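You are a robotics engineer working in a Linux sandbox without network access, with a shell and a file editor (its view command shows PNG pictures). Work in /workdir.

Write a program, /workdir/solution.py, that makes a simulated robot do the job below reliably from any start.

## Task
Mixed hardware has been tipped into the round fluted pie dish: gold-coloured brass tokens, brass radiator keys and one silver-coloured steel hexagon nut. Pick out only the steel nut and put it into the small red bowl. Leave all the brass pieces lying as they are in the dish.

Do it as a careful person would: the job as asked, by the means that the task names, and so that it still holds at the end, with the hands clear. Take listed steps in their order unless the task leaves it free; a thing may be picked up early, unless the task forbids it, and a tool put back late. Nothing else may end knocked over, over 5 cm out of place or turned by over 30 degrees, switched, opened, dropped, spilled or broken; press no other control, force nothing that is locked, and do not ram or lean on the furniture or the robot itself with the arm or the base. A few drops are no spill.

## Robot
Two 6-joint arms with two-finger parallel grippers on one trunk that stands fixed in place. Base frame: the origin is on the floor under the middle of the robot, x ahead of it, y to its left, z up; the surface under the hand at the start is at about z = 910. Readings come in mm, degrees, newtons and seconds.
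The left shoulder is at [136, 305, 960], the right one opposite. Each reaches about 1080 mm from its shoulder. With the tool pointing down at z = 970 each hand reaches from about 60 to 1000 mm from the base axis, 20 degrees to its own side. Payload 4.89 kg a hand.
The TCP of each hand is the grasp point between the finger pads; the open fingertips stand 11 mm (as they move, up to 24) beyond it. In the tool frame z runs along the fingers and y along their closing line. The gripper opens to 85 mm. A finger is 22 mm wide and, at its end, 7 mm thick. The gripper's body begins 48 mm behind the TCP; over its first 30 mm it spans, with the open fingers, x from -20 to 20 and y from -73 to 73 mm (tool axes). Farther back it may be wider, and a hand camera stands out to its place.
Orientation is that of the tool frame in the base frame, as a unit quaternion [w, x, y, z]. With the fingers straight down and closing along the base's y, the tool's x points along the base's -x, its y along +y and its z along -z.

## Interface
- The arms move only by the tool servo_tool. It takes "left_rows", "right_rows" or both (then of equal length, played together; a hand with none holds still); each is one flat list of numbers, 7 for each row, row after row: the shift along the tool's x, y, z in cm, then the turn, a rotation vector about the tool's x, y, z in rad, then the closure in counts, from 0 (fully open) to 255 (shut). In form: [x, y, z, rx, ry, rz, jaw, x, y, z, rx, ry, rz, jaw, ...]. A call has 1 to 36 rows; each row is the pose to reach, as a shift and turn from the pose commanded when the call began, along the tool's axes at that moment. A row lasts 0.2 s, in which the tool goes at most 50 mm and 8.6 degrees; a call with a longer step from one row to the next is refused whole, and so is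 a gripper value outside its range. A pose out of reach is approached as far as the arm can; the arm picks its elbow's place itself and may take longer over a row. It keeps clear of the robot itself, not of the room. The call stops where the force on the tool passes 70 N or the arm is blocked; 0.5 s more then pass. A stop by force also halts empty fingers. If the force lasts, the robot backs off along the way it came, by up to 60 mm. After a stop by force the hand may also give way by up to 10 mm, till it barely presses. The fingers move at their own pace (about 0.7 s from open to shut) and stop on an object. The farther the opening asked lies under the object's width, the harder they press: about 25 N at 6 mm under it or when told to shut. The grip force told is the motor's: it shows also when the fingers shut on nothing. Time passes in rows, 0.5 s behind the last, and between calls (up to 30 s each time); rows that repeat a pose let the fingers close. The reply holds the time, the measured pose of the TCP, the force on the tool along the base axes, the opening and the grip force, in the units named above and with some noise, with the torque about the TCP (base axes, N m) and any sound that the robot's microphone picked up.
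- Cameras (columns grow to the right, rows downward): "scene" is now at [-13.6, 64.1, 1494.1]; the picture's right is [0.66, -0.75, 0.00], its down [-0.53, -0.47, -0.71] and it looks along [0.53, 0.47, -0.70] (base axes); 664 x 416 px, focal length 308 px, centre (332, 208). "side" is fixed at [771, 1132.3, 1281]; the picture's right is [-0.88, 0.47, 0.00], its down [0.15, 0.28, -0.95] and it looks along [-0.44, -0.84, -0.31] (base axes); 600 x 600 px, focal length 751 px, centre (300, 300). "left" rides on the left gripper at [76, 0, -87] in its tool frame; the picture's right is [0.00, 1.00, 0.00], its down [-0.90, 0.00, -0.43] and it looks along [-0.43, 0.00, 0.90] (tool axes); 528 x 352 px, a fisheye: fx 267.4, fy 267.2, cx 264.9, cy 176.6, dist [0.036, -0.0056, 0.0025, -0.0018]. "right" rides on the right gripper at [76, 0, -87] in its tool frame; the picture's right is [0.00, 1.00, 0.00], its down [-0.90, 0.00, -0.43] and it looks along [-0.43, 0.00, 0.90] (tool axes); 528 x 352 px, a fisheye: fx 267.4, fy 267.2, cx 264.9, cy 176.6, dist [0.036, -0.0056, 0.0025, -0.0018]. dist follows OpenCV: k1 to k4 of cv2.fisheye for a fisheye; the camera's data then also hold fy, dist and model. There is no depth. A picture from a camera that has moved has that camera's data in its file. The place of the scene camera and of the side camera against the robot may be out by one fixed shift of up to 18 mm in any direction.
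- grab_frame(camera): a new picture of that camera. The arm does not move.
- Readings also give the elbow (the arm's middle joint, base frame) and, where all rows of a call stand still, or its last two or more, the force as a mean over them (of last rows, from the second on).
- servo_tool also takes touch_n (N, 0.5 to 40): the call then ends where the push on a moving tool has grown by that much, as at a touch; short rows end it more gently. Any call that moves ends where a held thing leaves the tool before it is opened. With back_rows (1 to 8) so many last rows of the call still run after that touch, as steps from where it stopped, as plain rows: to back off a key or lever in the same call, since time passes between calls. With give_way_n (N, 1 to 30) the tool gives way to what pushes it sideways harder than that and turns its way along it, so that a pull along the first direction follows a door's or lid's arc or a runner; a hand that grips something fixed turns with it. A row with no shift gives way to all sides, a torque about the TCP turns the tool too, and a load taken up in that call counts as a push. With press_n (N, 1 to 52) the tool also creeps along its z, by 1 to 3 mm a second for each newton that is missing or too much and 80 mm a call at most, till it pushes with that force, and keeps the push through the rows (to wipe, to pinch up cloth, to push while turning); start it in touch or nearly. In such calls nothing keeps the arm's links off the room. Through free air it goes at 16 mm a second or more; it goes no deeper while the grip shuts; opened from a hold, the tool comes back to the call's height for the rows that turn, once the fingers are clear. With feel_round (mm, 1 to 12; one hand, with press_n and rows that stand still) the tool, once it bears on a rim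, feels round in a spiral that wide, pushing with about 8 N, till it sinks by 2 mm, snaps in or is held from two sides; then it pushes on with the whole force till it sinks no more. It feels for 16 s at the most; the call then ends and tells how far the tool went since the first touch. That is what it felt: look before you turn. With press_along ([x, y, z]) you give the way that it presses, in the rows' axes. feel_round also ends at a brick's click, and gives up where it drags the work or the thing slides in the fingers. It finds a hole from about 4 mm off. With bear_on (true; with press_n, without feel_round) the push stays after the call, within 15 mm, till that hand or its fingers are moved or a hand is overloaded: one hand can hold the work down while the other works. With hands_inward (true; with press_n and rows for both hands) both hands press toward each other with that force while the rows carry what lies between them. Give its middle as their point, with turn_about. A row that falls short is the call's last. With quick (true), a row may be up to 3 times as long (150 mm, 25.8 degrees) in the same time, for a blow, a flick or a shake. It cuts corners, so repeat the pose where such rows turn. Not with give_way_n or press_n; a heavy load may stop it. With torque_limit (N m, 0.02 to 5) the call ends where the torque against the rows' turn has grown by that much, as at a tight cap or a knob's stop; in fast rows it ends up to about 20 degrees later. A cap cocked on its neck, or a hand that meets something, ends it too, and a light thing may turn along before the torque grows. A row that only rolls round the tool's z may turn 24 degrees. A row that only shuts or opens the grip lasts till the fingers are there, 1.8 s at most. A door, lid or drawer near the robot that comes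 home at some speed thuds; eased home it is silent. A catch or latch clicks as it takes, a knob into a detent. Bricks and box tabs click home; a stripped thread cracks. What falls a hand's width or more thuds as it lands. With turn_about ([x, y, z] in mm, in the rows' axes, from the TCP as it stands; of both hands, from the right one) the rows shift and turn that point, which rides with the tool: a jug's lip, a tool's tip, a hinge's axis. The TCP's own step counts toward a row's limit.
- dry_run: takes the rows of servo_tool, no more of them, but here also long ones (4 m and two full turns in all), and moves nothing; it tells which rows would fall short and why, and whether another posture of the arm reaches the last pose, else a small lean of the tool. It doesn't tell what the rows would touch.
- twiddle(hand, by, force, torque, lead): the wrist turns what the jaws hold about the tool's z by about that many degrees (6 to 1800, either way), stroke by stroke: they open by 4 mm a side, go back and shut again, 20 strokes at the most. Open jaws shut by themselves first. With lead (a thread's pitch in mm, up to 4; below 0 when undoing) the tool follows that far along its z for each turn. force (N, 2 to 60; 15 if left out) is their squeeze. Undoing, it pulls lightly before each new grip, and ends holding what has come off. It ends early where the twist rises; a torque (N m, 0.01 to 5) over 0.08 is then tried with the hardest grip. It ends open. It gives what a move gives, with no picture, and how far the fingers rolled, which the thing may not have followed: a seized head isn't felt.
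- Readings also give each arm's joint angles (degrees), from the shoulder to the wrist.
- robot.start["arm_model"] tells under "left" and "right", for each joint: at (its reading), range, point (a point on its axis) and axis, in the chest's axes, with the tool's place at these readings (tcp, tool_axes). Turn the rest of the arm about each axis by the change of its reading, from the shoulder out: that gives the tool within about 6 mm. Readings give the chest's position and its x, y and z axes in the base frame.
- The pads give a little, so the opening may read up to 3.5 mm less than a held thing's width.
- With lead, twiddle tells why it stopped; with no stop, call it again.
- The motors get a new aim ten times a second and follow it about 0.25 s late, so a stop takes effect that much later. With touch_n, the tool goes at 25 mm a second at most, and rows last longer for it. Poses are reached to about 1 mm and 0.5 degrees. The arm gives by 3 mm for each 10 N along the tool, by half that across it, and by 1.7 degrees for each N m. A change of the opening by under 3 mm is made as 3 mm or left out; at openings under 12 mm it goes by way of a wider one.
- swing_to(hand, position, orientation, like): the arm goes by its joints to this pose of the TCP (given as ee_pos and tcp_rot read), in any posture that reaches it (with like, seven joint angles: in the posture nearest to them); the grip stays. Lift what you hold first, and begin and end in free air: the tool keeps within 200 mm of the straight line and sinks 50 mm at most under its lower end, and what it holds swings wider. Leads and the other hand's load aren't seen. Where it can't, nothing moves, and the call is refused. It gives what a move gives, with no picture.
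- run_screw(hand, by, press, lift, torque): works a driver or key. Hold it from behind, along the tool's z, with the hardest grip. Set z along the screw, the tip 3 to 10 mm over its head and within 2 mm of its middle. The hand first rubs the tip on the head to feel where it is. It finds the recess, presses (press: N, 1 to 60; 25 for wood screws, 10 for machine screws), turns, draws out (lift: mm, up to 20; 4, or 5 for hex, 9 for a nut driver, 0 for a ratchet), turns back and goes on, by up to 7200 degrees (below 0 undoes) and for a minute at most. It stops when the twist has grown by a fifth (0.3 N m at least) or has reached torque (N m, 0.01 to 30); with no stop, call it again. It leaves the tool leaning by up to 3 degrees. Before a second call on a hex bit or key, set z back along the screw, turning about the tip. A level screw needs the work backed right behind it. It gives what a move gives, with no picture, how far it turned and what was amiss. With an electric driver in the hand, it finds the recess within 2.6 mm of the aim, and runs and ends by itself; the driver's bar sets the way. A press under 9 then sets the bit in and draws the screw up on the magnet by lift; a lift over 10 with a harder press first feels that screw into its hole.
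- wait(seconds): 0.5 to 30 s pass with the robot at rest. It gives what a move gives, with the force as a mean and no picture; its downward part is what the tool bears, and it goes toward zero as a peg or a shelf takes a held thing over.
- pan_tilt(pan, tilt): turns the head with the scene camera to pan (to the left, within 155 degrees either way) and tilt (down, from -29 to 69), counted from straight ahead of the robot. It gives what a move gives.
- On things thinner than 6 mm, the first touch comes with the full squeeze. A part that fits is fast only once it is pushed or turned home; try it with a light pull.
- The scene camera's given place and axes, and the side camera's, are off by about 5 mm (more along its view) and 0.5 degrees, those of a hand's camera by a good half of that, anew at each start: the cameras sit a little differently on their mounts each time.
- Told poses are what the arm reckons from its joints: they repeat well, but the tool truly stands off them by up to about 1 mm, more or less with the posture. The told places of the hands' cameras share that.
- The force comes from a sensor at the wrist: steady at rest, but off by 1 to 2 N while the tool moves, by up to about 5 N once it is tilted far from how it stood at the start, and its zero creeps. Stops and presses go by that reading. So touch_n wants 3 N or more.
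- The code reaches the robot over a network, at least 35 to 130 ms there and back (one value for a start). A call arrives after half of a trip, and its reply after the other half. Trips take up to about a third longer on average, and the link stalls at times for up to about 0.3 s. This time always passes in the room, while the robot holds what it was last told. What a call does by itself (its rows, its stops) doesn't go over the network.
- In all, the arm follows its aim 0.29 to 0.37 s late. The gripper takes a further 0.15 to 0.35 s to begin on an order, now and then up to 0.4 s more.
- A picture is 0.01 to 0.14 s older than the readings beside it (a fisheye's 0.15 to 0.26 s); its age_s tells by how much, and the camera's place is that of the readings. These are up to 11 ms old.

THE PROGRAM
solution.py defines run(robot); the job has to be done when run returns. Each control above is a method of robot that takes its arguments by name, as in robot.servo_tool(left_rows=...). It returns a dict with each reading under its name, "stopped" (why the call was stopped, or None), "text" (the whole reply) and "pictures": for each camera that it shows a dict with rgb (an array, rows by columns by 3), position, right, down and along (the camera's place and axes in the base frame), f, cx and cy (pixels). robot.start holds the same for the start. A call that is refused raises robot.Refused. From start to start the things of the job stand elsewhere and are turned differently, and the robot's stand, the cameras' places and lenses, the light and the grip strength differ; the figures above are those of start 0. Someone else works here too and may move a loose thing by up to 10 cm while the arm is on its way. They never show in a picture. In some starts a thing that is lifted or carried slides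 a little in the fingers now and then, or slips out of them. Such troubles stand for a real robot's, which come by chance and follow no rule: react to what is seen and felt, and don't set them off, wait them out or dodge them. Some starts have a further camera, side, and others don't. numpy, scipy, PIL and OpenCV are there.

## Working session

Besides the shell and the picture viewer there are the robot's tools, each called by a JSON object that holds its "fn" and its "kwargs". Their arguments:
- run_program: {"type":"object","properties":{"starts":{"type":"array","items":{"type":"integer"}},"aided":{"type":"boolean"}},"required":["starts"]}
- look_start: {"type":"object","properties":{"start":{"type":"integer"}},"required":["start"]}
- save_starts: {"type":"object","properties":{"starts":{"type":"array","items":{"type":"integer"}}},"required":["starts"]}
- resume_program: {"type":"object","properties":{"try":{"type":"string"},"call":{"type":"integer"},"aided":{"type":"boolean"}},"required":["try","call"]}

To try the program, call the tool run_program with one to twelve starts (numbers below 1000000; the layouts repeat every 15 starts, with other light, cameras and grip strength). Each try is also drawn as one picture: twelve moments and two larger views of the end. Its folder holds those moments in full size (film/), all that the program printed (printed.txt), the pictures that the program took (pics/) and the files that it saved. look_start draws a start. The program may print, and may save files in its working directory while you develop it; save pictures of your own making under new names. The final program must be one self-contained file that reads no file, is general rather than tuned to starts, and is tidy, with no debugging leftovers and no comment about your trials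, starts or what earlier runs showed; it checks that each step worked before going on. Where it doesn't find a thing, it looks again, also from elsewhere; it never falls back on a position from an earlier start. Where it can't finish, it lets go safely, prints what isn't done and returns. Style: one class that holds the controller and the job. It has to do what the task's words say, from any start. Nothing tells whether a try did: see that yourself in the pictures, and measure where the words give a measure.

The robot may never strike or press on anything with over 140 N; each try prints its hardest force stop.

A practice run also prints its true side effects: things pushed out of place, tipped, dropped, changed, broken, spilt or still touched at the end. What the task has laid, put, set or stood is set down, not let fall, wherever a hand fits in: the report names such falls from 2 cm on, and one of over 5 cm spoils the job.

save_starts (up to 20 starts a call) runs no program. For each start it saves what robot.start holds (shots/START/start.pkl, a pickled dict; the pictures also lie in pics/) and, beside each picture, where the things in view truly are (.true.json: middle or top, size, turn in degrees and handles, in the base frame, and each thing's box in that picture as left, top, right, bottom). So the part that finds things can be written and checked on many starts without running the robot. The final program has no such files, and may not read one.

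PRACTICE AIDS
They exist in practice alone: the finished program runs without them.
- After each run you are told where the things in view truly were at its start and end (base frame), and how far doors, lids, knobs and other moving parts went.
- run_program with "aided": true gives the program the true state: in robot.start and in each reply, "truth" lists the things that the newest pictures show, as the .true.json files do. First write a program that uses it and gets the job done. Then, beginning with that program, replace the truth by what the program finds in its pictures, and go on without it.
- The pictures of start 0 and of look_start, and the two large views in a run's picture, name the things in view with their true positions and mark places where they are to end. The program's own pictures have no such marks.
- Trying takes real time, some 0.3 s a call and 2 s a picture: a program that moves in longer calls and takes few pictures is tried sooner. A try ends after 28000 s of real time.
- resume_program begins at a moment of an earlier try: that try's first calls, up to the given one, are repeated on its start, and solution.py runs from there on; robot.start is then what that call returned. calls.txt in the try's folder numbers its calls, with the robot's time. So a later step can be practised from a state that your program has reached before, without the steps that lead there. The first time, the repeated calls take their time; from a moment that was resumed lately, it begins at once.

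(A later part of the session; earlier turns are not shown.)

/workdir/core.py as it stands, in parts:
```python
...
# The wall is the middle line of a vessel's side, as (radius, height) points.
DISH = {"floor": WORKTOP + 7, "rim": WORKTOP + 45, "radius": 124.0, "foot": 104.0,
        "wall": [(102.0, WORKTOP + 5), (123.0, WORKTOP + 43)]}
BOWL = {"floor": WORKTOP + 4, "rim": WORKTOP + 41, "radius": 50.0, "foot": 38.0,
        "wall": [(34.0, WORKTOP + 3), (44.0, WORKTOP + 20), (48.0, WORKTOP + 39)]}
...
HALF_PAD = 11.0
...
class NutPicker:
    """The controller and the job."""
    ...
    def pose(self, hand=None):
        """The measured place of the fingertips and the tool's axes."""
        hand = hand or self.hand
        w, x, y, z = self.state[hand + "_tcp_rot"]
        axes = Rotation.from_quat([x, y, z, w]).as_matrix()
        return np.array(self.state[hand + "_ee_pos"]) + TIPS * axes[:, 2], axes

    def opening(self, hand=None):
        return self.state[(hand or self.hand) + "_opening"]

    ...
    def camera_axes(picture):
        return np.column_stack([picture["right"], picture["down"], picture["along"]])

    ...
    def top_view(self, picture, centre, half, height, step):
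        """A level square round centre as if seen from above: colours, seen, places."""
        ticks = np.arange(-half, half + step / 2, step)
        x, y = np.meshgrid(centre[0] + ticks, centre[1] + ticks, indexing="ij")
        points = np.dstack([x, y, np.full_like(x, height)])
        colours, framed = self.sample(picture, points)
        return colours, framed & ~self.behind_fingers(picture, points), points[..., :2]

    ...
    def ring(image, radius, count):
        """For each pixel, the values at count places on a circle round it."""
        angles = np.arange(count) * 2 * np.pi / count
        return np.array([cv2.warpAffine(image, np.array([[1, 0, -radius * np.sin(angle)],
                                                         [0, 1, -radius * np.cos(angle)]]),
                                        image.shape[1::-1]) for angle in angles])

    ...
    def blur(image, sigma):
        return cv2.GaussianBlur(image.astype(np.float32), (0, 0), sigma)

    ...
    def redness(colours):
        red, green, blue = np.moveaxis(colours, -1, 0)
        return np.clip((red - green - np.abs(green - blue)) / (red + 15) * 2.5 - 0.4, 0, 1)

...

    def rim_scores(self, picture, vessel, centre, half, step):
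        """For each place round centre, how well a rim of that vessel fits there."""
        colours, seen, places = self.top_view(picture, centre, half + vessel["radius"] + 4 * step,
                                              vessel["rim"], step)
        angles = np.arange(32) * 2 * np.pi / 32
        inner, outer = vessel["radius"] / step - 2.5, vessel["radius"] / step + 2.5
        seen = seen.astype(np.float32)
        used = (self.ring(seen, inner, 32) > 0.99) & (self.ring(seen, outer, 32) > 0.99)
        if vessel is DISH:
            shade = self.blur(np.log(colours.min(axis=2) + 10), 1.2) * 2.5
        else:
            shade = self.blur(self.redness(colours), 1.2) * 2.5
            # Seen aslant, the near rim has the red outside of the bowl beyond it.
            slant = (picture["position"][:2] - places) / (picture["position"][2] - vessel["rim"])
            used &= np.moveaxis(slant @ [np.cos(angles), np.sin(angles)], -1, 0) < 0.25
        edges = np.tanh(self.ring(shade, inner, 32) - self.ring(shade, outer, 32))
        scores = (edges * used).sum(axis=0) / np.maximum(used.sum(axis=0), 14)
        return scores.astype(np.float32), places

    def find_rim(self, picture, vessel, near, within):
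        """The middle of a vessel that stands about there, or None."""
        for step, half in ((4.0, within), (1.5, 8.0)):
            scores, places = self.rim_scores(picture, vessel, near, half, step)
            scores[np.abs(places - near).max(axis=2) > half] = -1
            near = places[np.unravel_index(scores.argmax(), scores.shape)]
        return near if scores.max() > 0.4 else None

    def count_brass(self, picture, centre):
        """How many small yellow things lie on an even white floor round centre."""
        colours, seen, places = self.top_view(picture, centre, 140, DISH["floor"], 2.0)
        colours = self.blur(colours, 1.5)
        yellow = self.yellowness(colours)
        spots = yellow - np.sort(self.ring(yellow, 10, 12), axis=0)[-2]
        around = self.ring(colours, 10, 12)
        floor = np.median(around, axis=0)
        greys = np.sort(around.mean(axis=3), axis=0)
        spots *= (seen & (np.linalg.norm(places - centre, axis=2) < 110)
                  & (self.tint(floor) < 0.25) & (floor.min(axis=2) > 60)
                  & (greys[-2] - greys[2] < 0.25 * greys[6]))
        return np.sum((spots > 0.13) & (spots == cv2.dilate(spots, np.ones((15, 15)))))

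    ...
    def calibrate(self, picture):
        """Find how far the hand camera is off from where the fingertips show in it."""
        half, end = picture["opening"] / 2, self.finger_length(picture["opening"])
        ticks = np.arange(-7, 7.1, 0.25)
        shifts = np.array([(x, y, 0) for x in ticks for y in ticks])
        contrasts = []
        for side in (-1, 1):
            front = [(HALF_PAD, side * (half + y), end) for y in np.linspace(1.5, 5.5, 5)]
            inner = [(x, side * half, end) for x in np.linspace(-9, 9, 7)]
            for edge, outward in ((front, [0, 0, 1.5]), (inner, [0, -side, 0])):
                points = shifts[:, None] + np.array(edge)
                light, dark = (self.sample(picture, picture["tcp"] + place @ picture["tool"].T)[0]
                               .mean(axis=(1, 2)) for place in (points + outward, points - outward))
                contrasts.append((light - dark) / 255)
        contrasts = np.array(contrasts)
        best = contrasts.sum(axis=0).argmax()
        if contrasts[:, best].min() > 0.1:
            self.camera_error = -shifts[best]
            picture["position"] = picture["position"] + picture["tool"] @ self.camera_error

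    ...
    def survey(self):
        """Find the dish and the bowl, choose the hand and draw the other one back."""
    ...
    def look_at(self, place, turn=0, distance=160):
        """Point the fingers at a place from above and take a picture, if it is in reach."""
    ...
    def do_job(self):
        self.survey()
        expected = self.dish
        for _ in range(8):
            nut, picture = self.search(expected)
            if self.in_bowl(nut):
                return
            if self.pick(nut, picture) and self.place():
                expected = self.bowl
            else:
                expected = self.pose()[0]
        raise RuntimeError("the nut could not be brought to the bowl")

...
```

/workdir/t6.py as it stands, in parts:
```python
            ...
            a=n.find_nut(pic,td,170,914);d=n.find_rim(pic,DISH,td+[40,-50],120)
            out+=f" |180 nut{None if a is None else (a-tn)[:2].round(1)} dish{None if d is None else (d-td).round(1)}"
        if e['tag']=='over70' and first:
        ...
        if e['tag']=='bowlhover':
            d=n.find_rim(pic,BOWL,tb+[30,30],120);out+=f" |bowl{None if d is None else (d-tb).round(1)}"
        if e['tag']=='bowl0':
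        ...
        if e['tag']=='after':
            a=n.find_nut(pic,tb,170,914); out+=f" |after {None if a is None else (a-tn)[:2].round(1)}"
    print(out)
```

View /workdir/s.png

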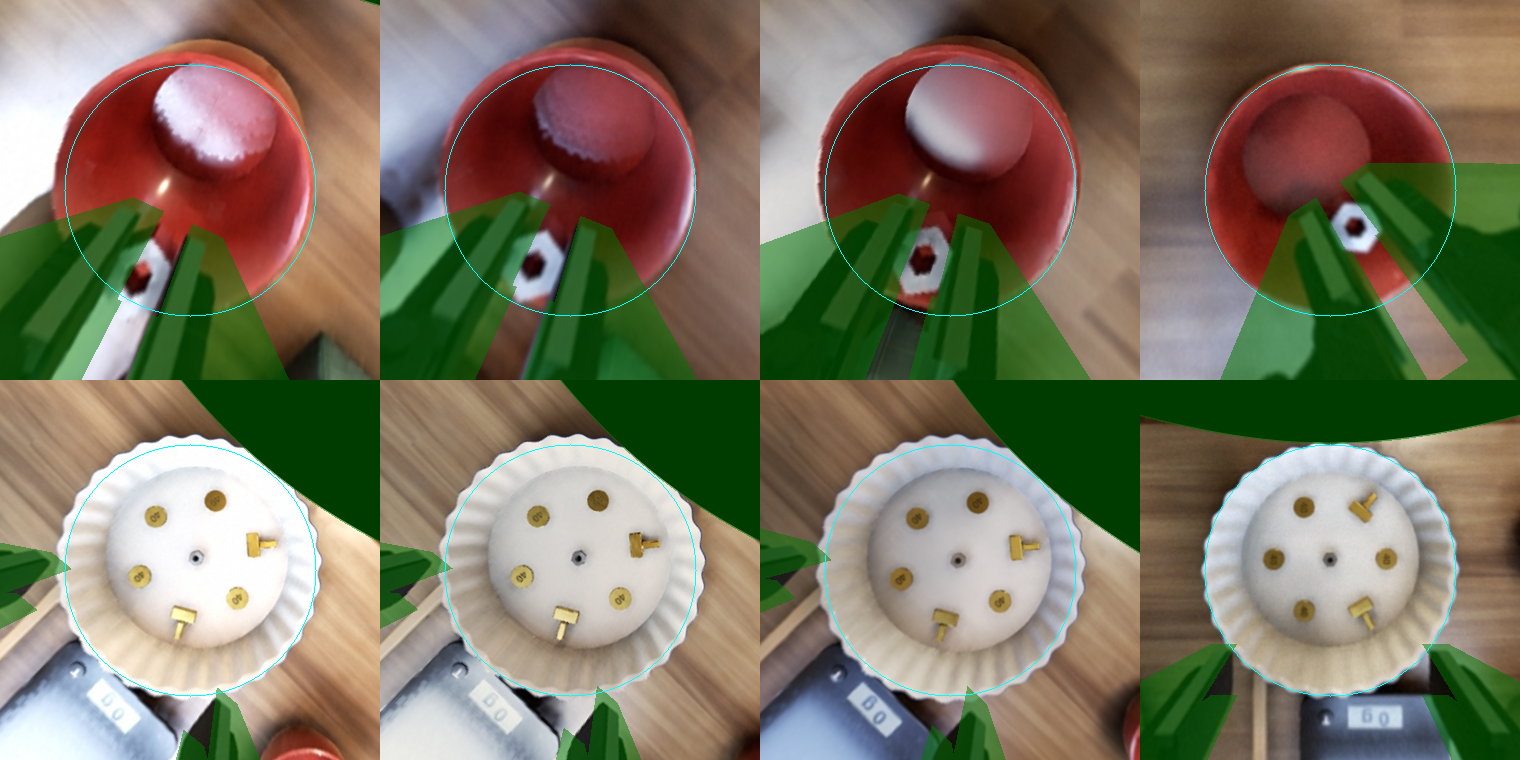

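```bash
cd /workdir; python - <<'E'
import glob,pickle,numpy as np
for f in sorted(glob.glob('runs/003*/log.pkl')):
    L=pickle.load(open(f,'rb'));e=L[0];T=e['truth'];p=e['pic']
    print(f[9:17],T['pie dish']['size'],T['pie dish']['foot_top_z'],T['dip bowl']['size'],T['dip bowl']['foot_top_z'],np.round(p['position'],1),e['st']['left_ee_pos'],p['f'],p['fy'],p['cx'],p['cy'],np.round(p['dist'],3),p['age_s'])
E
grep -n "snap\|move" runs/003_start100/printed.txt | cut -c1-220
```

```text
start100 [252.0, 254.0, 45.0] [910.0, 955.0] [101.0, 102.0, 41.0] [910.0, 951.0] [ 610.9  -31.3 1183.4] [672.9, -80.7, 1099.8] 267.4 267.2 264.9 176.6 [ 0.036 -0.006  0.002 -0.002] 0.218
start101 [252.0, 254.0, 45.0] [910.0, 955.0] [101.0, 102.0, 41.0] [910.0, 951.0] [ 583.8  -65.1 1185.8] [640.5, -118.1, 1100.1] 267.4 267.2 264.9 176.6 [ 0.036 -0.006  0.002 -0.002] 0.205
start102 [252.0, 254.0, 45.0] [910.0, 955.0] [101.0, 102.0, 41.0] [910.0, 951.0] [ 611.9  -29.5 1183.2] [672.7, -80.5, 1099.4] 267.4 267.2 264.9 176.6 [ 0.036 -0.006  0.002 -0.002] 0.234
start103 [252.0, 254.0, 45.0] [910.0, 955.0] [101.0, 102.0, 41.0] [910.0, 951.0] [ 612.2  -29.8 1183.4] [674.1, -79.9, 1099.7] 267.4 267.2 264.9 176.6 [ 0.036 -0.006  0.002 -0.002] 0.217
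start104 [252.0, 254.0, 45.0] [910.0, 955.0] [101.0, 102.0, 41.0] [910.0, 951.0] [ 637.8    4.8 1181.3] [704.5, -42.1, 1099.3] 267.4 267.2 264.9 176.6 [ 0.036 -0.006  0.002 -0.002] 0.229
start105 [252.0, 254.0, 45.0] [910.0, 955.0] [101.0, 102.0, 41.0] [910.0, 951.0] [ 413.9  419.4 1187.2] [489.7, 419.3, 1100.4] 267.4 267.2 264.9 176.6 [ 0.036 -0.006  0.002 -0.002] 0.234
start106 [252.0, 254.0, 45.0] [910.0, 955.0] [101.0, 102.0, 41.0] [910.0, 951.0] [ 612.2  -30.9 1183.1] [673.6, -81.5, 1099.3] 267.4 267.2 264.9 176.6 [ 0.036 -0.006  0.002 -0.002] 0.217
start107 [252.0, 254.0, 45.0] [910.0, 955.0] [101.0, 102.0, 41.0] [910.0, 951.0] [ 582.4  -64.3 1184.5] [641.0, -117.7, 1099.5] 267.4 267.2 264.9 176.6 [ 0.036 -0.006  0.002 -0.002] 0.225
start108 [252.0, 254.0, 45.0] [910.0, 955.0] [101.0, 102.0, 41.0] [910.0, 951.0] [ 582.4  -63.7 1185.5] [640.1, -117.5, 1100.2] 267.4 267.2 264.9 176.6 [ 0.036 -0.006  0.002 -0.002] 0.247
start109 [252.0, 254.0, 45.0] [910.0, 955.0] [101.0, 102.0, 41.0] [910.0, 951.0] [ 583.7  -63.  1185.3] [640.9, -117.0, 1100.2] 267.4 267.2 264.9 176.6 [ 0.036 -0.006  0.002 -0.002] 0.231
start110 [252.0, 254.0, 45.0] [910.0, 955.0] [101.0, 102.0, 41.0] [910.0, 951.0] [ 611.5  -30.1 1183.5] [673.8, -80.5, 1099.7] 267.4 267.2 264.9 176.6 [ 0.036 -0.006  0.002 -0.002] 0.242
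start111 [252.0, 254.0, 45.0] [910.0, 955.0] [101.0, 102.0, 41.0] [910.0, 951.0] [ 611.6  -31.1 1183.7] [673.2, -80.5, 1099.6] 267.4 267.2 264.9 176.6 [ 0.036 -0.006  0.002 -0.002] 0.21
1:move right [ 320 -200 1250] -> [319.6, -200.0, 1249.6] [0.0, 0.0, 1.0, 0.001]  85.3 0.0 [-0.5, 0.6, -0.6] [] 1.5
2:move left [ 673.6  -80.6 1099.9] -> [672.9, -80.7, 1099.8] [0.019, 0.335, 0.942, -0.006]  85.3 0.2 [-0.2, -0.3, 0.1] [] 4.7
3:snap over180 [679.0, -85.0, 920.0] 0 [911.0, 32.0, 930.0] [679.0, -85.0, 932.0]
4:move left [677.9 -84.2 990. ] -> [678.4, -83.9, 990.3] [0.008, 0.312, 0.95, -0.005]  35.7 0.0 [0.3, -0.5, 0.2] [] 6.9
5:snap over70 [679.0, -85.0, 920.0] 0 [911.0, 32.0, 930.0] [679.0, -85.0, 932.0]
6:move left [678.4 -84.6 956. ] -> [678.4, -84.7, 955.5] [0.008, 0.312, 0.95, 0.0]  35.7 0.0 [0.3, -0.3, -0.3] [] 8.0
7:move left [678.8 -84.8 935. ] -> [678.8, -85.1, 940.6] [0.009, 0.312, 0.95, -0.004] stopped in row 10 (left hand): the force on the tool changed by as much as was asked; the commanded pose now lies on the row's line, a
8:snap touch [679.0, -85.0, 920.0] 0 [911.0, 32.0, 930.0] [679.0, -85.0, 932.0]
9:move left [678.8 -85.1 941.6] -> [678.9, -85.2, 941.9] [0.009, 0.312, 0.95, -0.004]  16.8 36.4 [0.1, 0.0, 0.9] [] 12.5
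10:move left [ 678.8  -85.1 1000. ] -> [678.2, -85.1, 999.5] [0.01, 0.312, 0.95, 0.0]  16.8 36.8 [0.3, -0.1, -0.2] [] 13.9
11:snap lift [678.0, -85.0, 978.0] 0 [911.0, 32.0, 930.0] [679.0, -85.0, 932.0]
12:move left [903.5  35.4 999.5] -> [903.2, 35.7, 999.1] [0.171, 0.21, 0.962, -0.039]  15.9 36.6 [0.9, -0.9, -0.2] [] 17.1
13:snap bowlhover [910.0, 33.0, 979.0] 19 [911.0, 32.0, 930.0] [679.0, -85.0, 932.0]
14:move left [903.5  35.4 952.5] -> [904.5, 35.2, 952.5] [0.171, 0.21, 0.962, -0.039]  15.9 36.0 [1.1, -1.1, 0.2] [] 18.7
15:move left [903.5  35.4 927.5] -> [903.6, 35.3, 941.5] [0.171, 0.21, 0.962, -0.038] stopped in row 9 (left hand): the force on the tool changed by as much as was asked; the commanded pose now lies on the row's line, as
16:snap bowl0 [910.0, 33.0, 921.0] 19 [911.0, 32.0, 930.0] [679.0, -85.0, 932.0]
17:move left [903.6  35.3 942.5] -> [903.7, 35.1, 942.3] [0.167, 0.206, 0.964, -0.033]  28.7 0.0 [1.4, -0.9, 0.1] [] 22.4
18:move left [ 903.5   35.4 1042.5] -> [902.8, 36.3, 1042.8] [0.172, 0.21, 0.962, -0.038]  28.7 0.1 [1.1, -1.2, -0.4] [] 23.9
19:snap after [908.0, 32.0, 918.0] 0 [911.0, 32.0, 930.0] [679.0, -85.0, 932.0]
```

```bash
cd /workdir; cat > t8.py <<'E'
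import pickle,glob,json,numpy as np,types,time,sys
from core import *
ims=[]
for i in (100,105,109):
    L=pickle.load(open(f'runs/003_start{i}/log.pkl','rb'))
    s=pickle.load(open(f'shots/{i%15}/start.pkl','rb'))
    n=NutPicker(types.SimpleNamespace(start=s))
    e=L[0];pic=e['pic'];A=n.camera_axes(pic);print(np.round(A.T@A,4).ravel(),pic['rgb'].shape)
    c=np.array(e['truth']['pie dish']['centre'][:2])
    col,seen,pl=n.top_view(pic,c,125,920,0.5)
    im=np.ascontiguousarray(col.astype('u1'))
    for f in glob.glob(f'shots/{i%15}/pics/*.true.json'):
        for t in json.load(open(f))['things']:
            d=(np.array(t['centre'][:2])-c)*2+250
            if t['name']=='dryer token':cv2.circle(im,(int(d[1]),int(d[0])),25,(255,0,0),1)
    cv2.circle(im,(250,250),200,(0,0,255),1)
    ims.append(im)
cv2.imwrite('s.png',np.hstack(ims)[:,:,::-1])
E
python t8.py
```

```text
[ 9.9980e-01 -0.0000e+00 -1.0000e-04 -0.0000e+00  1.0002e+00 -0.0000e+00
 -1.0000e-04 -0.0000e+00  9.9990e-01] (352, 528, 3)
[ 1.  0.  0.  0.  1. -0.  0. -0.  1.] (352, 528, 3)
[ 1.0000e+00 -1.0000e-04  0.0000e+00 -1.0000e-04  1.0002e+00  0.0000e+00
  0.0000e+00  0.0000e+00  1.0000e+00] (352, 528, 3)
```

View /workdir/s.png

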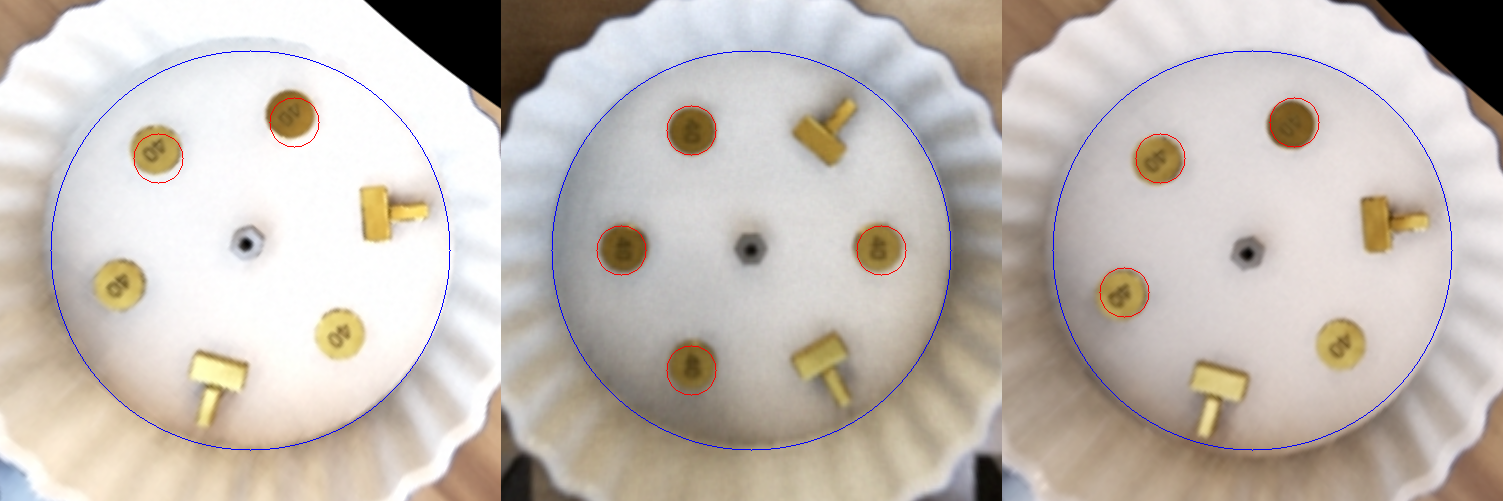

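```bash
cd /workdir; python - <<'E'
s=open('core.py').read()
old=s[s.index("    def rim_scores"):s.index("    def count_brass")]
new='''    def rim_scores(self, picture, vessel, centre, half, step):
        """For each place round centre, how well a rim of that vessel fits there."""
        radius = vessel["radius"]
        colours, seen, places = self.top_view(picture, centre, half + radius + 4 * step,
                                              vessel["rim"], step)
        inner, outer = radius / step - 2.5, radius / step + 2.5
        seen = seen.astype(np.float32)
        used = (self.ring(seen, inner, 32) > 0.99) & (self.ring(seen, outer, 32) > 0.99)
        if vessel is DISH:
            shade = self.blur(np.log(colours.min(axis=2) + 10), 1.5) * 2.5
        else:
            shade = self.blur(self.redness(colours), 1.5) * 2.5
            # Seen aslant, the near rim has the red outside of the bowl beyond it.
            angles = np.arange(32) * 2 * np.pi / 32
            beyond = (picture["position"][:2] - places) @ [np.cos(angles), np.sin(angles)] - radius
            used &= np.moveaxis(beyond, -1, 0) < 0.5 * (picture["position"][2] - vessel["rim"])
        edges = np.tanh(self.ring(shade, inner, 32) - self.ring(shade, outer, 32))
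        scores = (edges * used).sum(axis=0) / np.maximum(used.sum(axis=0), 14)
        return scores.astype(np.float32), places

    def find_rim(self, picture, vessel, near, within):
        """The middle of a vessel that stands about there, or None."""
        for step, half in ((4.0, within), (vessel["radius"] / 80 + 1, 9.0)):
            scores, places = self.rim_scores(picture, vessel, near, half, step)
            scores[np.abs(places - near).max(axis=2) > half] = -1
            near = places[np.unravel_index(scores.argmax(), scores.shape)]
        self.last=scores.max()
        return near if scores.max() > 0.4 else None

'''
s=s.replace(old,new).replace('"radius": 124.0','"radius": 126.0')
s=s.replace("front = [(HALF_PAD, side","front = [(HALF_PAD - 2, side")
open('core.py','w').write(s)
t=open('t6.py').read()
t=t.replace("(d-td).round(1)}","(d-td).round(1)}{n.last:.2f}").replace("(d-tb).round(1)}","(d-tb).round(1)}{n.last:.2f}")
t=t.replace("""out+=f" |after""","""d=n.find_rim(pic,BOWL,tb+[30,30],120);out+=f" bowl{None if d is None else (d-tb).round(1)}{n.last:.2f} |after""")
open('t6.py','w').write(t)
E
python t6.py
```

```text
100 |180 nut[-3. -2.] dish[ 0.9 -4. ]0.73 |70 raw[-4.  -1.5] cal[-1.   0.5] err[-1.25  3.25 -0.  ] |touch [-0.5  0. ] |bowl[-1.2 -1.2]0.94 in:True bowl[-1.2 -0.5]0.94 |after [-1.  0.]
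101 |180 nut[-2.  0.] dish[ 0.9 -1.1]0.77 |70 raw[-2.   0.5] cal[-2.   0.5] errNone |touch [-1.  -1.5] |bowl[-0.4 -2.9]0.93 in:True bowl[-0.5 -2.1]0.93 |after [-1. -1.]
102 |180 nut[-2.  0.] dish[-0.5  0.3]0.84 |70 raw[-2.   0.5] cal[-1.5  0. ] err[-0.75  0.25 -0.  ] |touch [-1.   0.5] |bowl[-0.5 -2.9]0.95 in:True bowl[-2.1 -2.9]0.95 |after [ 0. -1.]
103 |180 nut[-3. -1.] dish[-0.5 -3.7]0.77 |70 raw[-4. -2.] cal[-1.  0.] err[-1.75  3.   -0.  ] |touch None |180 nut[ 1. -1.] dish[ 4.9 -1.1]0.71 |touch [-0.5  0. ] |bowl[-5.2  2. ]0.87 in:True bowl[-1.2  1.1]0.88 |after [0. 0.]
104 |180 nut[ 1. -1.] dish[ 0.9 -1.1]0.82 |70 raw[ 0.  -0.5] cal[-0.5  0. ] err[ 0.5   0.25 -0.  ] |touch [-1.5  0. ] |bowl[-2.1 -0.5]0.94 in:True bowl[-2.1  1.1]0.94 |after [0. 1.]
105 |180 nut[ 0. -1.] dish[-0.5 -1.1]0.90 |70 raw[-1.  1.] cal[0. 0.] err[-1.25 -0.5  -0.  ] |touch [-1.   0.5] |bowl[ 2.8 -0.5]0.95 in:True bowl[ 2.8 -0.5]0.96 |after [ 1. -1.]
106 |180 nut[-1.  0.] dish[-0.5 -1.1]0.83 |70 raw[-2.   0.5] cal[-1.   0.5] err[-0.75  0.5  -0.  ] |touch [-1.   0.5] |bowl[-0.5 -0.5]0.95 in:True bowl[-0.5 -2.1]0.93 |after [0. 0.]
107 |180 nut[-3. -2.] dish[-0.5 -1.1]0.81 |70 raw[-3.5 -0.5] cal[-2.  0.] err[-0.5  1.5 -0. ] |touch [2.  0.5] |180 nut[-1.  0.] dish[-3.1  1.5]0.84 |touch [-1.  1.] |bowl[-2.9 -0.5]0.96 in:True bowl[-2.9 -0.5]0.95 |after [-1.  0.]
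108 |180 nut[-2.  0.] dish[-3.1  1.5]0.83 |70 raw[-2.5  3. ] cal[-0.5  1. ] err[-2.75  1.   -0.  ] |touch [-0.5  1. ] |bowl[-1.2 -1.2]0.95 in:True bowl[ 1.1 -2.1]0.95 |after [1. 0.]
109 |180 nut[ 1. -2.] dish[ 4.9 -5.1]0.75 |70 raw[ 2.  -2.5] cal[-0.5  0.5] err[ 3.5  1.5 -0. ] |touch [-1.  0.] |bowl[-4.5  1.9]0.92 in:True bowl[-0.5  1.1]0.95 |after [0. 2.]
110 |180 nut[ 3. -1.] dish[4.6 0.3]0.89 |70 raw[0.5 1.5] cal[-0.5  1. ] err[ 0.75 -0.5  -0.  ] |touch [-1.   1.5] |bowl[-0.5  1.9]0.96 in:True bowl[-0.5  1.9]0.95 |after [0. 0.]
111 |180 nut[-3.  1.] dish[ 2.  -1.1]0.63 |70 raw[-2.   3.5] cal[0.  2.5] err[-1.5   1.25 -0.  ] |touch [-0.5  1.5] |bowl[-7.6  1.1]0.88 in:True bowl[-4.5 -0.5]0.94 |after [-2.  1.]
```

```bash
cd /workdir; python - <<'E'
s=open('core.py').read()
s=s.replace("        self.last=scores.max()\n","")
s=s.replace('''        self.survey()
        expected = self.dish
''','''        self.survey()
        self.look_at(self.bowl)
        expected = self.dish
''')
open('core.py','w').write(s)
E
cat > dev.py <<'E'


import pickle as _pk
class Dev(NutPicker):
    def __init__(s, robot):
        s.out=open('log.txt','w'); s.pics=[]; s.T={}
        super().__init__(robot); s.tr(robot.start)
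    def tr(s,r):
        t=r.get('truth')
        if isinstance(t,dict): t=t.get('things',[])
        for x in t or []: s.T[x['name']]=x
    def say(s,*a):
        print(f"{s.state['clock']:6.1f}",*[np.round(x,1) if isinstance(x,(np.ndarray,float)) else x for x in a],file=s.out,flush=True)
    def play(s,hand,rows,**o):
        r=super().play(hand,rows,**o); t,a=s.pose(hand)
        s.say('  play',hand[0],len(rows),o or '',t,'open',s.opening(hand),'F',s.state[hand+'_contact_force'],(s.state['stopped'] or '')[:110])
        if s.state['stopped'] and 'as much as was asked' not in s.state['stopped']: print('STOP',s.state['clock'],s.state['stopped'][:200])
        return r
    def adopt(s,c,reply):
        p=super().adopt(c,reply); s.tr(reply)
        if reply is not s.robot.start:
            s.pics.append(dict(pic=p,truth=dict(s.T),clock=s.state['clock'],dish=s.dish,bowl=s.bowl))
            n=s.T.get('hex nut',{})
            s.say(' snap',len(s.pics)-1,c,'true nut',n.get('centre'),n.get('tilt'),'bowl',s.T.get('dip bowl',{}).get('centre'))
        return p
    def run(s):
        try: super().run()
        finally:
            _pk.dump(s.pics,open('log.pkl','wb')); print('t',s.state['clock'],'pics',len(s.pics),'picks',getattr(s,'npick',0))
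    def pick(s,*a):
        s.npick=getattr(s,'npick',0)+1
        return super().pick(*a)
def _wrap(name):
    f=getattr(Dev,name)
    def g(s,*a,**k):
        r=f(s,*a,**k)
        def sh(x):
            if isinstance(x,dict): return {k:(np.round(v,1).tolist() if k!='axes' else np.round(v[:,2],2).tolist()) for k,v in x.items() if k in('cost','tips','opening','crowded','axes','rim')} or 'pic'
            if isinstance(x,tuple): return tuple(sh(y) for y in x)
            if callable(x): return 'fn'
            return np.round(x,1).tolist() if isinstance(x,(np.ndarray,float)) else x
        s.say(name,sh(a),'->',sh(r), s.camera_error if name=='calibrate' else (s.dish,s.bowl) if name=='survey' else '')
        return r
    setattr(Dev,name,g)
for _n in 'survey find_rim find_nut calibrate plan touch_down inside_bowl search pick place look_at'.split():
    if hasattr(Dev,_n): _wrap(_n)
def run(robot):
    Dev(robot).run()
E
cat > mk.sh <<'E'
#!/bin/bash
cd /workdir; cat core.py dev.py "$@" > solution.py; python -c "import solution"
E
chmod +x mk.sh; ./mk.sh
```

```text
(no output)
```

{"fn": "run_program", "kwargs": {"starts": [100,103,107,105], "aided": true}}

```text
start 100: the program crashed; ended at 8 s after 5 calls; force stops 0; side effects: none; picture: runs/005_start100/film.png
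truly, at the start (base frame, mm): hex nut middle [679.0, -85.0, 920.0], turned -45.0 degrees; dip bowl middle [911.0, 32.0, 930.0], turned 155.0 degrees; dryer token middle [615.0, -64.0, 918.0], turned -45.0 degrees; dryer token middle [633.0, -131.0, 918.0], turned -45.0 degrees
truly, at the end (base frame, mm): hex nut middle [679.0, -85.0, 920.0], turned -45.0 degrees; dip bowl middle [911.0, 32.0, 930.0], turned 155.0 degrees; pie dish middle [679.0, -85.0, 932.0], turned -45.0 degrees; radiator key middle [752.0, -101.0, 921.0], turned -15.0 degrees; dryer token middle [725.0, -39.0, 918.0], turned -45.0 degrees; dryer token middle [700.0, -148.0, 918.0], turned -45.0 degrees; dryer token middle [633.0, -131.0, 918.0], turned -45.0 degrees; radiator key middle [664.0, -12.0, 921.0], turned 95.0 degrees; dryer token middle [615.0, -64.0, 918.0], turned -45.0 degrees; kitchen scale tare button middle [798.0, -211.0, 929.0], slid to -0.0 (shut 0.0, open 2.0); kitchen scale middle [898.0, -233.0, 919.0], turned -135.0 degrees; bean measure middle [979.0, -53.0, 950.0], turned -45.0 degrees; lettuce heart middle [649.0, -387.0, 933.0], turned -37.0 degrees; wooden spoon middle [809.0, -331.0, 916.0], turned -45.0 degrees; bowl cupboard drawer middle [627.0, -206.0, 755.0], slid to 0.0 (shut 0.0, open 400.0); coffee mill crank middle [1083.0, -49.0, 1106.0], turned to -0.0 degrees (shut 0.0, open 360.0)
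truly, parts that move: coffee mill crank turns from 0 (shut) to 360 (open) degrees: -0 at the start, -0 to -0 on the way, -0 at the end; coffee mill drawer slides from 0 (shut) to 85 (open) mm: 0 at the start, 0 to 0 on the way, 0 at the end; kitchen scale tare button slides from 0 (shut) to 2 (open) mm: -0 at the start, -0 to -0 on the way, -0 at the end; bowl cupboard drawer slides from 0 (shut) to 400 (open) mm: 0 at the start, 0 to 0 on the way, 0 at the end
    return bound(*args, **kwds)
numpy._core._exceptions._UFuncOutputCastingError: Cannot cast ufunc 'multiply' output from dtype('float64') to dtype('bool') with casting rule 'same_kind'

During handling of the above exception, another exception occurred:

Traceback (most recent call last):
  File "solution.py", line 694, in run
    Dev(robot).run()
    ~~~~~~~~~~~~~~^^
  File "solution.py", line 673, in run
    try: super().run()
         ~~~~~~~~~~~^^
  File "solution.py", line 635, in run
    self.do_job()
    ~~~~~~~~~~~^^
  File "solution.py", line 618, in do_job
    if self.pick(nut, picture) and self.place():
       ~~~~~~~~~^^^^^^^^^^^^^^
  File "solution.py", line 682, in g
    r=f(s,*a,**k)
  File "solution.py", line 678, in pick
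    return super().pick(*a)
           ~~~~~~~~~~~~^^^^
  File "solution.py", line 527, in pick
    grasp = self.plan(nut, (34.0, 28.0, 24.0), self.brass_map(picture, nut))
  File "solution.py", line 688, in g
    s.say(name,sh(a),'->',sh(r), s.camera_error if name=='calibrate' else (s.dish,s.bowl) if name=='survey' else '')
                          ~~^^^
  File "solution.py", line 684, in sh
    if isinstance(x,dict): return {k:(np.round(v,1).tolist() if k!='axes' else np.round(v[:,2],2).tolist()) for k,v in x.items() if k in('cost','tips','opening','crowded','axes','rim')} or 'pic'
                                      ~~~~~~~~^^^^^
numpy._core._exceptions._UFuncOutputCastingError: Cannot cast ufunc 'multiply' output from dtype('float64') to dtype('bool') with casting rule 'same_kind'

start 103: the program crashed; ended at 8 s after 5 calls; force stops 0; side effects: none; picture: runs/005_start103/film.png
truly, at the start (base frame, mm): hex nut middle [679.0, -85.0, 920.0], turned -45.0 degrees; dip bowl middle [913.0, 77.0, 930.0], turned -50.0 degrees; radiator key middle [664.0, -12.0, 921.0], turned 95.0 degrees; dryer token middle [615.0, -64.0, 918.0], turned -45.0 degrees; dryer token middle [633.0, -131.0, 918.0], turned -45.0 degrees
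truly, at the end (base frame, mm): hex nut middle [679.0, -85.0, 920.0], turned -45.0 degrees; dip bowl middle [913.0, 77.0, 930.0], turned -50.0 degrees; pie dish middle [679.0, -85.0, 932.0], turned -45.0 degrees; dryer token middle [725.0, -39.0, 918.0], turned -45.0 degrees; radiator key middle [752.0, -101.0, 921.0], turned -15.0 degrees; dryer token middle [700.0, -148.0, 918.0], turned -45.0 degrees; dryer token middle [633.0, -131.0, 918.0], turned -45.0 degrees; radiator key middle [664.0, -12.0, 921.0], turned 95.0 degrees; dryer token middle [615.0, -64.0, 918.0], turned -45.0 degrees; kitchen scale tare button middle [798.0, -211.0, 929.0], slid to -0.0 (shut 0.0, open 2.0); kitchen scale middle [898.0, -233.0, 919.0], turned -135.0 degrees; bean measure middle [979.0, -53.0, 950.0], turned -45.0 degrees; lettuce heart middle [649.0, -387.0, 933.0], turned -37.0 degrees; wooden spoon middle [809.0, -331.0, 916.0], turned -45.0 degrees; bowl cupboard drawer middle [627.0, -206.0, 755.0], slid to 0.0 (shut 0.0, open 400.0); coffee mill crank middle [1083.0, -49.0, 1106.0], turned to -0.0 degrees (shut 0.0, open 360.0)
truly, parts that move: coffee mill crank turns from 0 (shut) to 360 (open) degrees: -0 at the start, -0 to -0 on the way, -0 at the end; coffee mill drawer slides from 0 (shut) to 85 (open) mm: 0 at the start, 0 to 0 on the way, 0 at the end; kitchen scale tare button slides from 0 (shut) to 2 (open) mm: -0 at the start, -0 to -0 on the way, -0 at the end; bowl cupboard drawer slides from 0 (shut) to 400 (open) mm: 0 at the start, 0 to 0 on the way, 0 at the end
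    return bound(*args, **kwds)
numpy._core._exceptions._UFuncOutputCastingError: Cannot cast ufunc 'multiply' output from dtype('float64') to dtype('bool') with casting rule 'same_kind'

During handling of the above exception, another exception occurred:

Traceback (most recent call last):
  File "solution.py", line 694, in run
    Dev(robot).run()
    ~~~~~~~~~~~~~~^^
  File "solution.py", line 673, in run
    try: super().run()
         ~~~~~~~~~~~^^
  File "solution.py", line 635, in run
    self.do_job()
    ~~~~~~~~~~~^^
  File "solution.py", line 618, in do_job
    if self.pick(nut, picture) and self.place():
       ~~~~~~~~~^^^^^^^^^^^^^^
  File "solution.py", line 682, in g
    r=f(s,*a,**k)
  File "solution.py", line 678, in pick
    return super().pick(*a)
           ~~~~~~~~~~~~^^^^
  File "solution.py", line 527, in pick
    grasp = self.plan(nut, (34.0, 28.0, 24.0), self.brass_map(picture, nut))
  File "solution.py", line 688, in g
    s.say(name,sh(a),'->',sh(r), s.camera_error if name=='calibrate' else (s.dish,s.bowl) if name=='survey' else '')
                          ~~^^^
  File "solution.py", line 684, in sh
    if isinstance(x,dict): return {k:(np.round(v,1).tolist() if k!='axes' else np.round(v[:,2],2).tolist()) for k,v in x.items() if k in('cost','tips','opening','crowded','axes','rim')} or 'pic'
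                                      ~~~~~~~~^^^^^
numpy._core._exceptions._UFuncOutputCastingError: Cannot cast ufunc 'multiply' output from dtype('float64') to dtype('bool') with casting rule 'same_kind'

start 107: the program crashed; ended at 16 s after 12 calls; force stops 0; side effects: none; picture: runs/005_start107/film.png
truly, at the start (base frame, mm): hex nut middle [644.0, -120.0, 920.0], turned -45.0 degrees; dip bowl middle [847.0, 114.0, 930.0], turned -36.0 degrees; dryer token middle [598.0, -166.0, 918.0], turned -45.0 degrees; dryer token middle [580.0, -99.0, 918.0], turned -45.0 degrees; dryer token middle [665.0, -184.0, 918.0], turned -45.0 degrees; pie dish middle [644.0, -120.0, 932.0], turned -45.0 degrees; lettuce heart middle [614.0, -422.0, 933.0], turned -37.0 degrees; lettuce heart middle [560.0, -475.0, 933.0], turned -51.0 degrees; radiator key middle [629.0, -47.0, 921.0], turned 95.0 degrees; radiator key middle [716.0, -137.0, 921.0], turned -15.0 degrees; kitchen scale tare button middle [763.0, -246.0, 929.0], slid to -0.0 (shut 0.0, open 2.0); dryer token middle [689.0, -74.0, 918.0], turned -45.0 degrees; wooden spoon middle [774.0, -366.0, 916.0], turned -45.0 degrees
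truly, at the end (base frame, mm): hex nut middle [644.0, -120.0, 920.0], turned -45.0 degrees; dip bowl middle [847.0, 114.0, 930.0], turned -36.0 degrees; pie dish middle [644.0, -120.0, 932.0], turned -45.0 degrees; dryer token middle [598.0, -166.0, 918.0], turned -45.0 degrees; dryer token middle [665.0, -184.0, 918.0], turned -45.0 degrees; dryer token middle [689.0, -74.0, 918.0], turned -45.0 degrees; dryer token middle [580.0, -99.0, 918.0], turned -45.0 degrees; radiator key middle [716.0, -137.0, 921.0], turned -15.0 degrees; radiator key middle [629.0, -47.0, 921.0], turned 95.0 degrees; kitchen scale tare button middle [763.0, -246.0, 929.0], slid to -0.0 (shut 0.0, open 2.0); kitchen scale middle [863.0, -268.0, 919.0], turned -135.0 degrees; bean measure middle [944.0, -88.0, 950.0], turned -45.0 degrees; lettuce heart middle [614.0, -422.0, 933.0], turned -37.0 degrees; wooden spoon middle [774.0, -366.0, 916.0], turned -45.0 degrees; bowl cupboard drawer middle [592.0, -241.0, 755.0], slid to 0.0 (shut 0.0, open 400.0); lettuce heart middle [560.0, -475.0, 933.0], turned -51.0 degrees
truly, parts that move: kitchen scale tare button slides from 0 (shut) to 2 (open) mm: -0 at the start, -0 to -0 on the way, -0 at the end; coffee mill crank turns from 0 (shut) to 360 (open) degrees: -0 at the start, -0 to -0 on the way, -0 at the end; coffee mill drawer slides from 0 (shut) to 85 (open) mm: 0 at the start, 0 to 0 on the way, 0 at the end; baking chest top drawer slides from 0 (shut) to 400 (open) mm: 0 at the start, 0 to 0 on the way, 0 at the end; bowl cupboard drawer slides from 0 (shut) to 400 (open) mm: 0 at the start, 0 to 0 on the way, 0 at the end
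    return bound(*args, **kwds)
numpy._core._exceptions._UFuncOutputCastingError: Cannot cast ufunc 'multiply' output from dtype('float64') to dtype('bool') with casting rule 'same_kind'

During handling of the above exception, another exception occurred:

Traceback (most recent call last):
  File "solution.py", line 694, in run
    Dev(robot).run()
    ~~~~~~~~~~~~~~^^
  File "solution.py", line 673, in run
    try: super().run()
         ~~~~~~~~~~~^^
  File "solution.py", line 635, in run
    self.do_job()
    ~~~~~~~~~~~^^
  File "solution.py", line 618, in do_job
    if self.pick(nut, picture) and self.place():
       ~~~~~~~~~^^^^^^^^^^^^^^
  File "solution.py", line 682, in g
    r=f(s,*a,**k)
  File "solution.py", line 678, in pick
    return super().pick(*a)
           ~~~~~~~~~~~~^^^^
  File "solution.py", line 527, in pick
    grasp = self.plan(nut, (34.0, 28.0, 24.0), self.brass_map(picture, nut))
  File "solution.py", line 688, in g
    s.say(name,sh(a),'->',sh(r), s.camera_error if name=='calibrate' else (s.dish,s.bowl) if name=='survey' else '')
                          ~~^^^
  File "solution.py", line 684, in sh
    if isinstance(x,dict): return {k:(np.round(v,1).tolist() if k!='axes' else np.round(v[:,2],2).tolist()) for k,v in x.items() if k in('cost','tips','opening','crowded','axes','rim')} or 'pic'
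                                      ~~~~~~~~^^^^^
numpy._core._exceptions._UFuncOutputCastingError: Cannot cast ufunc 'multiply' output from dtype('float64') to dtype('bool') with casting rule 'same_kind'

start 105: the program crashed; ended at 7 s after 5 calls; force stops 0; side effects: none; picture: runs/005_start105/film.png
truly, at the start (base frame, mm): hex nut middle [490.0, 420.0, 920.0], turned 0.0 degrees; dip bowl middle [464.0, 685.0, 930.0], turned -143.0 degrees; radiator key middle [428.0, 461.0, 921.0], turned 140.0 degrees; dryer token middle [490.0, 485.0, 918.0], turned 0.0 degrees; fridge door middle [528.0, -344.0, 1262.0], turned to 0.0 degrees (shut 0.0, open 112.0); pie dish middle [490.0, 420.0, 932.0], turned 0.0 degrees; dryer token middle [430.0, 390.0, 918.0], turned 0.0 degrees; radiator key middle [553.0, 460.0, 921.0], turned 30.0 degrees; dryer token middle [490.0, 355.0, 918.0], turned 0.0 degrees; lettuce heart middle [682.0, 110.0, 933.0], turned -6.0 degrees; dryer token middle [550.0, 390.0, 918.0], turned 0.0 degrees; coffee mill crank middle [750.0, 731.0, 1106.0], turned to -0.0 degrees (shut 0.0, open 360.0); lettuce heart middle [682.0, 185.0, 933.0], turned 8.0 degrees
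truly, at the end (base frame, mm): hex nut middle [490.0, 420.0, 920.0], turned 0.0 degrees; dip bowl middle [464.0, 685.0, 930.0], turned -143.0 degrees; pie dish middle [490.0, 420.0, 932.0], turned 0.0 degrees; dryer token middle [490.0, 485.0, 918.0], turned 0.0 degrees; radiator key middle [553.0, 460.0, 921.0], turned 30.0 degrees; radiator key middle [428.0, 461.0, 921.0], turned 140.0 degrees; dryer token middle [550.0, 390.0, 918.0], turned 0.0 degrees; dryer token middle [490.0, 355.0, 918.0], turned 0.0 degrees; dryer token middle [430.0, 390.0, 918.0], turned 0.0 degrees; kitchen scale tare button middle [664.0, 415.0, 929.0], slid to -0.0 (shut 0.0, open 2.0); kitchen scale middle [750.0, 470.0, 919.0], turned -90.0 degrees; bean measure middle [680.0, 655.0, 950.0], turned 0.0 degrees; lettuce heart middle [682.0, 185.0, 933.0], turned 8.0 degrees; wooden spoon middle [756.0, 338.0, 916.0], turned 0.0 degrees; bowl cupboard drawer middle [539.0, 298.0, 755.0], slid to 0.0 (shut 0.0, open 400.0); fridge door middle [528.0, -344.0, 1262.0], turned to 0.0 degrees (shut 0.0, open 112.0)
truly, parts that move: fridge door turns from 0 (shut) to 112 (open) degrees: 0 at the start, 0 to 0 on the way, 0 at the end; coffee mill crank turns from 0 (shut) to 360 (open) degrees: -0 at the start, -0 to -0 on the way, -0 at the end; coffee mill drawer slides from 0 (shut) to 85 (open) mm: 0 at the start, 0 to 0 on the way, 0 at the end; kitchen scale tare button slides from 0 (shut) to 2 (open) mm: -0 at the start, -0 to -0 on the way, -0 at the end; bowl cupboard drawer slides from 0 (shut) to 400 (open) mm: 0 at the start, 0 to 0 on the way, 0 at the end
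    return bound(*args, **kwds)
numpy._core._exceptions._UFuncOutputCastingError: Cannot cast ufunc 'multiply' output from dtype('float64') to dtype('bool') with casting rule 'same_kind'

During handling of the above exception, another exception occurred:

Traceback (most recent call last):
  File "solution.py", line 694, in run
    Dev(robot).run()
    ~~~~~~~~~~~~~~^^
  File "solution.py", line 673, in run
    try: super().run()
         ~~~~~~~~~~~^^
  File "solution.py", line 635, in run
    self.do_job()
    ~~~~~~~~~~~^^
  File "solution.py", line 618, in do_job
    if self.pick(nut, picture) and self.place():
       ~~~~~~~~~^^^^^^^^^^^^^^
  File "solution.py", line 682, in g
    r=f(s,*a,**k)
  File "solution.py", line 678, in pick
    return super().pick(*a)
           ~~~~~~~~~~~~^^^^
  File "solution.py", line 527, in pick
    grasp = self.plan(nut, (34.0, 28.0, 24.0), self.brass_map(picture, nut))
  File "solution.py", line 688, in g
    s.say(name,sh(a),'->',sh(r), s.camera_error if name=='calibrate' else (s.dish,s.bowl) if name=='survey' else '')
                          ~~^^^
  File "solution.py", line 684, in sh
    if isinstance(x,dict): return {k:(np.round(v,1).tolist() if k!='axes' else np.round(v[:,2],2).tolist()) for k,v in x.items() if k in('cost','tips','opening','crowded','axes','rim')} or 'pic'
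                                      ~~~~~~~~^^^^^
numpy._core._exceptions._UFuncOutputCastingError: Cannot cast ufunc 'multiply' output from dtype('float64') to dtype('bool') with casting rule 'same_kind'
```

```bash
cd /workdir; sed -i "s/(np.round(v,1).tolist() if k!='axes'/(np.round(np.array(v,float),1).tolist() if k!='axes'/" dev.py; ./mk.sh; cut -c1-200 runs/005_start107/log.txt; cat runs/005_start107/calls.txt | cut -c1-150
```

```text
   3.3   play r 7  [ 325.1 -154.9 1206.2] open 85.1 F [0.5, -0.3, 0.0] 
   3.3 survey () -> None (array([ 643.54630828, -122.39645479]), array([839.96484018, 114.03515982]))
   6.0   play l 10  [ 829.5  118.  1076.2] open 85.1 F [-0.1, 0.2, -0.3] 
   6.0  snap 0 left true nut [644.0, -120.0, 920.0] 0 bowl [847.0, 114.0, 930.0]
   6.0 find_rim ({'opening': 85.1}, {'rim': 951.0}, [840.0, 114.0], 120) -> [843.1, 113.2] 
   6.0 look_at ([840.0, 114.0],) -> {'opening': 85.1} 
   7.3   play l 2  [ 829.5  118.  1076.3] open 85.1 F [0.0, 0.3, 0.0] 
   9.8   play l 9  [ 642.7 -122.2 1077. ] open 85.1 F [-0.1, 0.4, -0.4] 
   9.8  snap 1 left true nut [644.0, -120.0, 920.0] 0 bowl [847.0, 114.0, 930.0]
   9.8 find_rim ({'opening': 85.1}, {'rim': 955.0}, [643.5, -122.4], 120) -> [640.4, -121.5] 
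   9.8 look_at ([643.5, -122.4], 0) -> {'opening': 85.1} 
   9.8 find_nut ({'opening': 85.1}, [643.5, -122.4], 170, 914.0) -> None 
  12.5   play l 9  [ 833.6  117.2 1075. ] open 85.1 F [-0.2, 0.5, -0.7] 
  12.5  snap 2 left true nut [644.0, -120.0, 920.0] 0 bowl [847.0, 114.0, 930.0]
  12.5 find_rim ({'opening': 85.1}, {'rim': 951.0}, [843.1, 113.2], 120) -> [842.2, 112.3] 
  12.5 look_at ([843.1, 113.2], 0) -> {'opening': 85.1} 
  12.5 find_nut ({'opening': 85.1}, [843.1, 113.2], 170, 914.0) -> None 
  14.4   play l 5  [ 743.2   -5.1 1076.8] open 85.1 F [-0.2, 0.6, 0.0] 
  14.4  snap 3 left true nut [644.0, -120.0, 920.0] 0 bowl [847.0, 114.0, 930.0]
  14.4 find_rim ({'opening': 85.1}, {'rim': 955.0}, [640.4, -121.5], 120) -> [646.8, -124.6] 
  14.4 find_rim ({'opening': 85.1}, {'rim': 951.0}, [842.2, 112.3], 120) -> [839.7, 111.4] 
  14.4 look_at ([743.3, -4.6], 0) -> {'opening': 85.1} 
  14.4 find_nut ({'opening': 85.1}, [743.3, -4.6], 170, 914.0) -> [643.3, -122.6, 914.0] 
  16.3   play l 5  [ 642.9 -122.3 1047.3] open 85.1 F [0.2, 0.6, -0.1] 
  16.3  snap 4 left true nut [644.0, -120.0, 920.0] 0 bowl [847.0, 114.0, 930.0]
  16.3 find_rim ({'opening': 85.1}, {'rim': 955.0}, [646.8, -124.6], 120) -> [639.7, -119.7] 
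  16.3 look_at ([643.3, -122.6, 914.0],) -> {'opening': 85.1} 
  16.3 find_nut ({'opening': 85.1}, [643.3, -122.6, 914.0], 15, 914.0) -> [641.3, -121.1, 914.0] 
  16.3 find_nut ({'opening': 85.1}, [643.3, -122.6, 914.0], 15, 917.0) -> [640.3, -120.6, 917.0] 
  16.3 search ([643.5, -122.4],) -> ([640.3, -120.6, 917.0], {'opening': 85.1}) 
1 3.3 s servo_tool
2 6.0 s servo_tool
3 6.2 s grab_frame
4 7.3 s servo_tool
5 9.8 s servo_tool
6 9.9 s grab_frame
7 12.5 s servo_tool
8 12.6 s grab_frame
9 14.4 s servo_tool
10 14.5 s grab_frame
11 16.3 s servo_tool
12 16.4 s grab_frame
```

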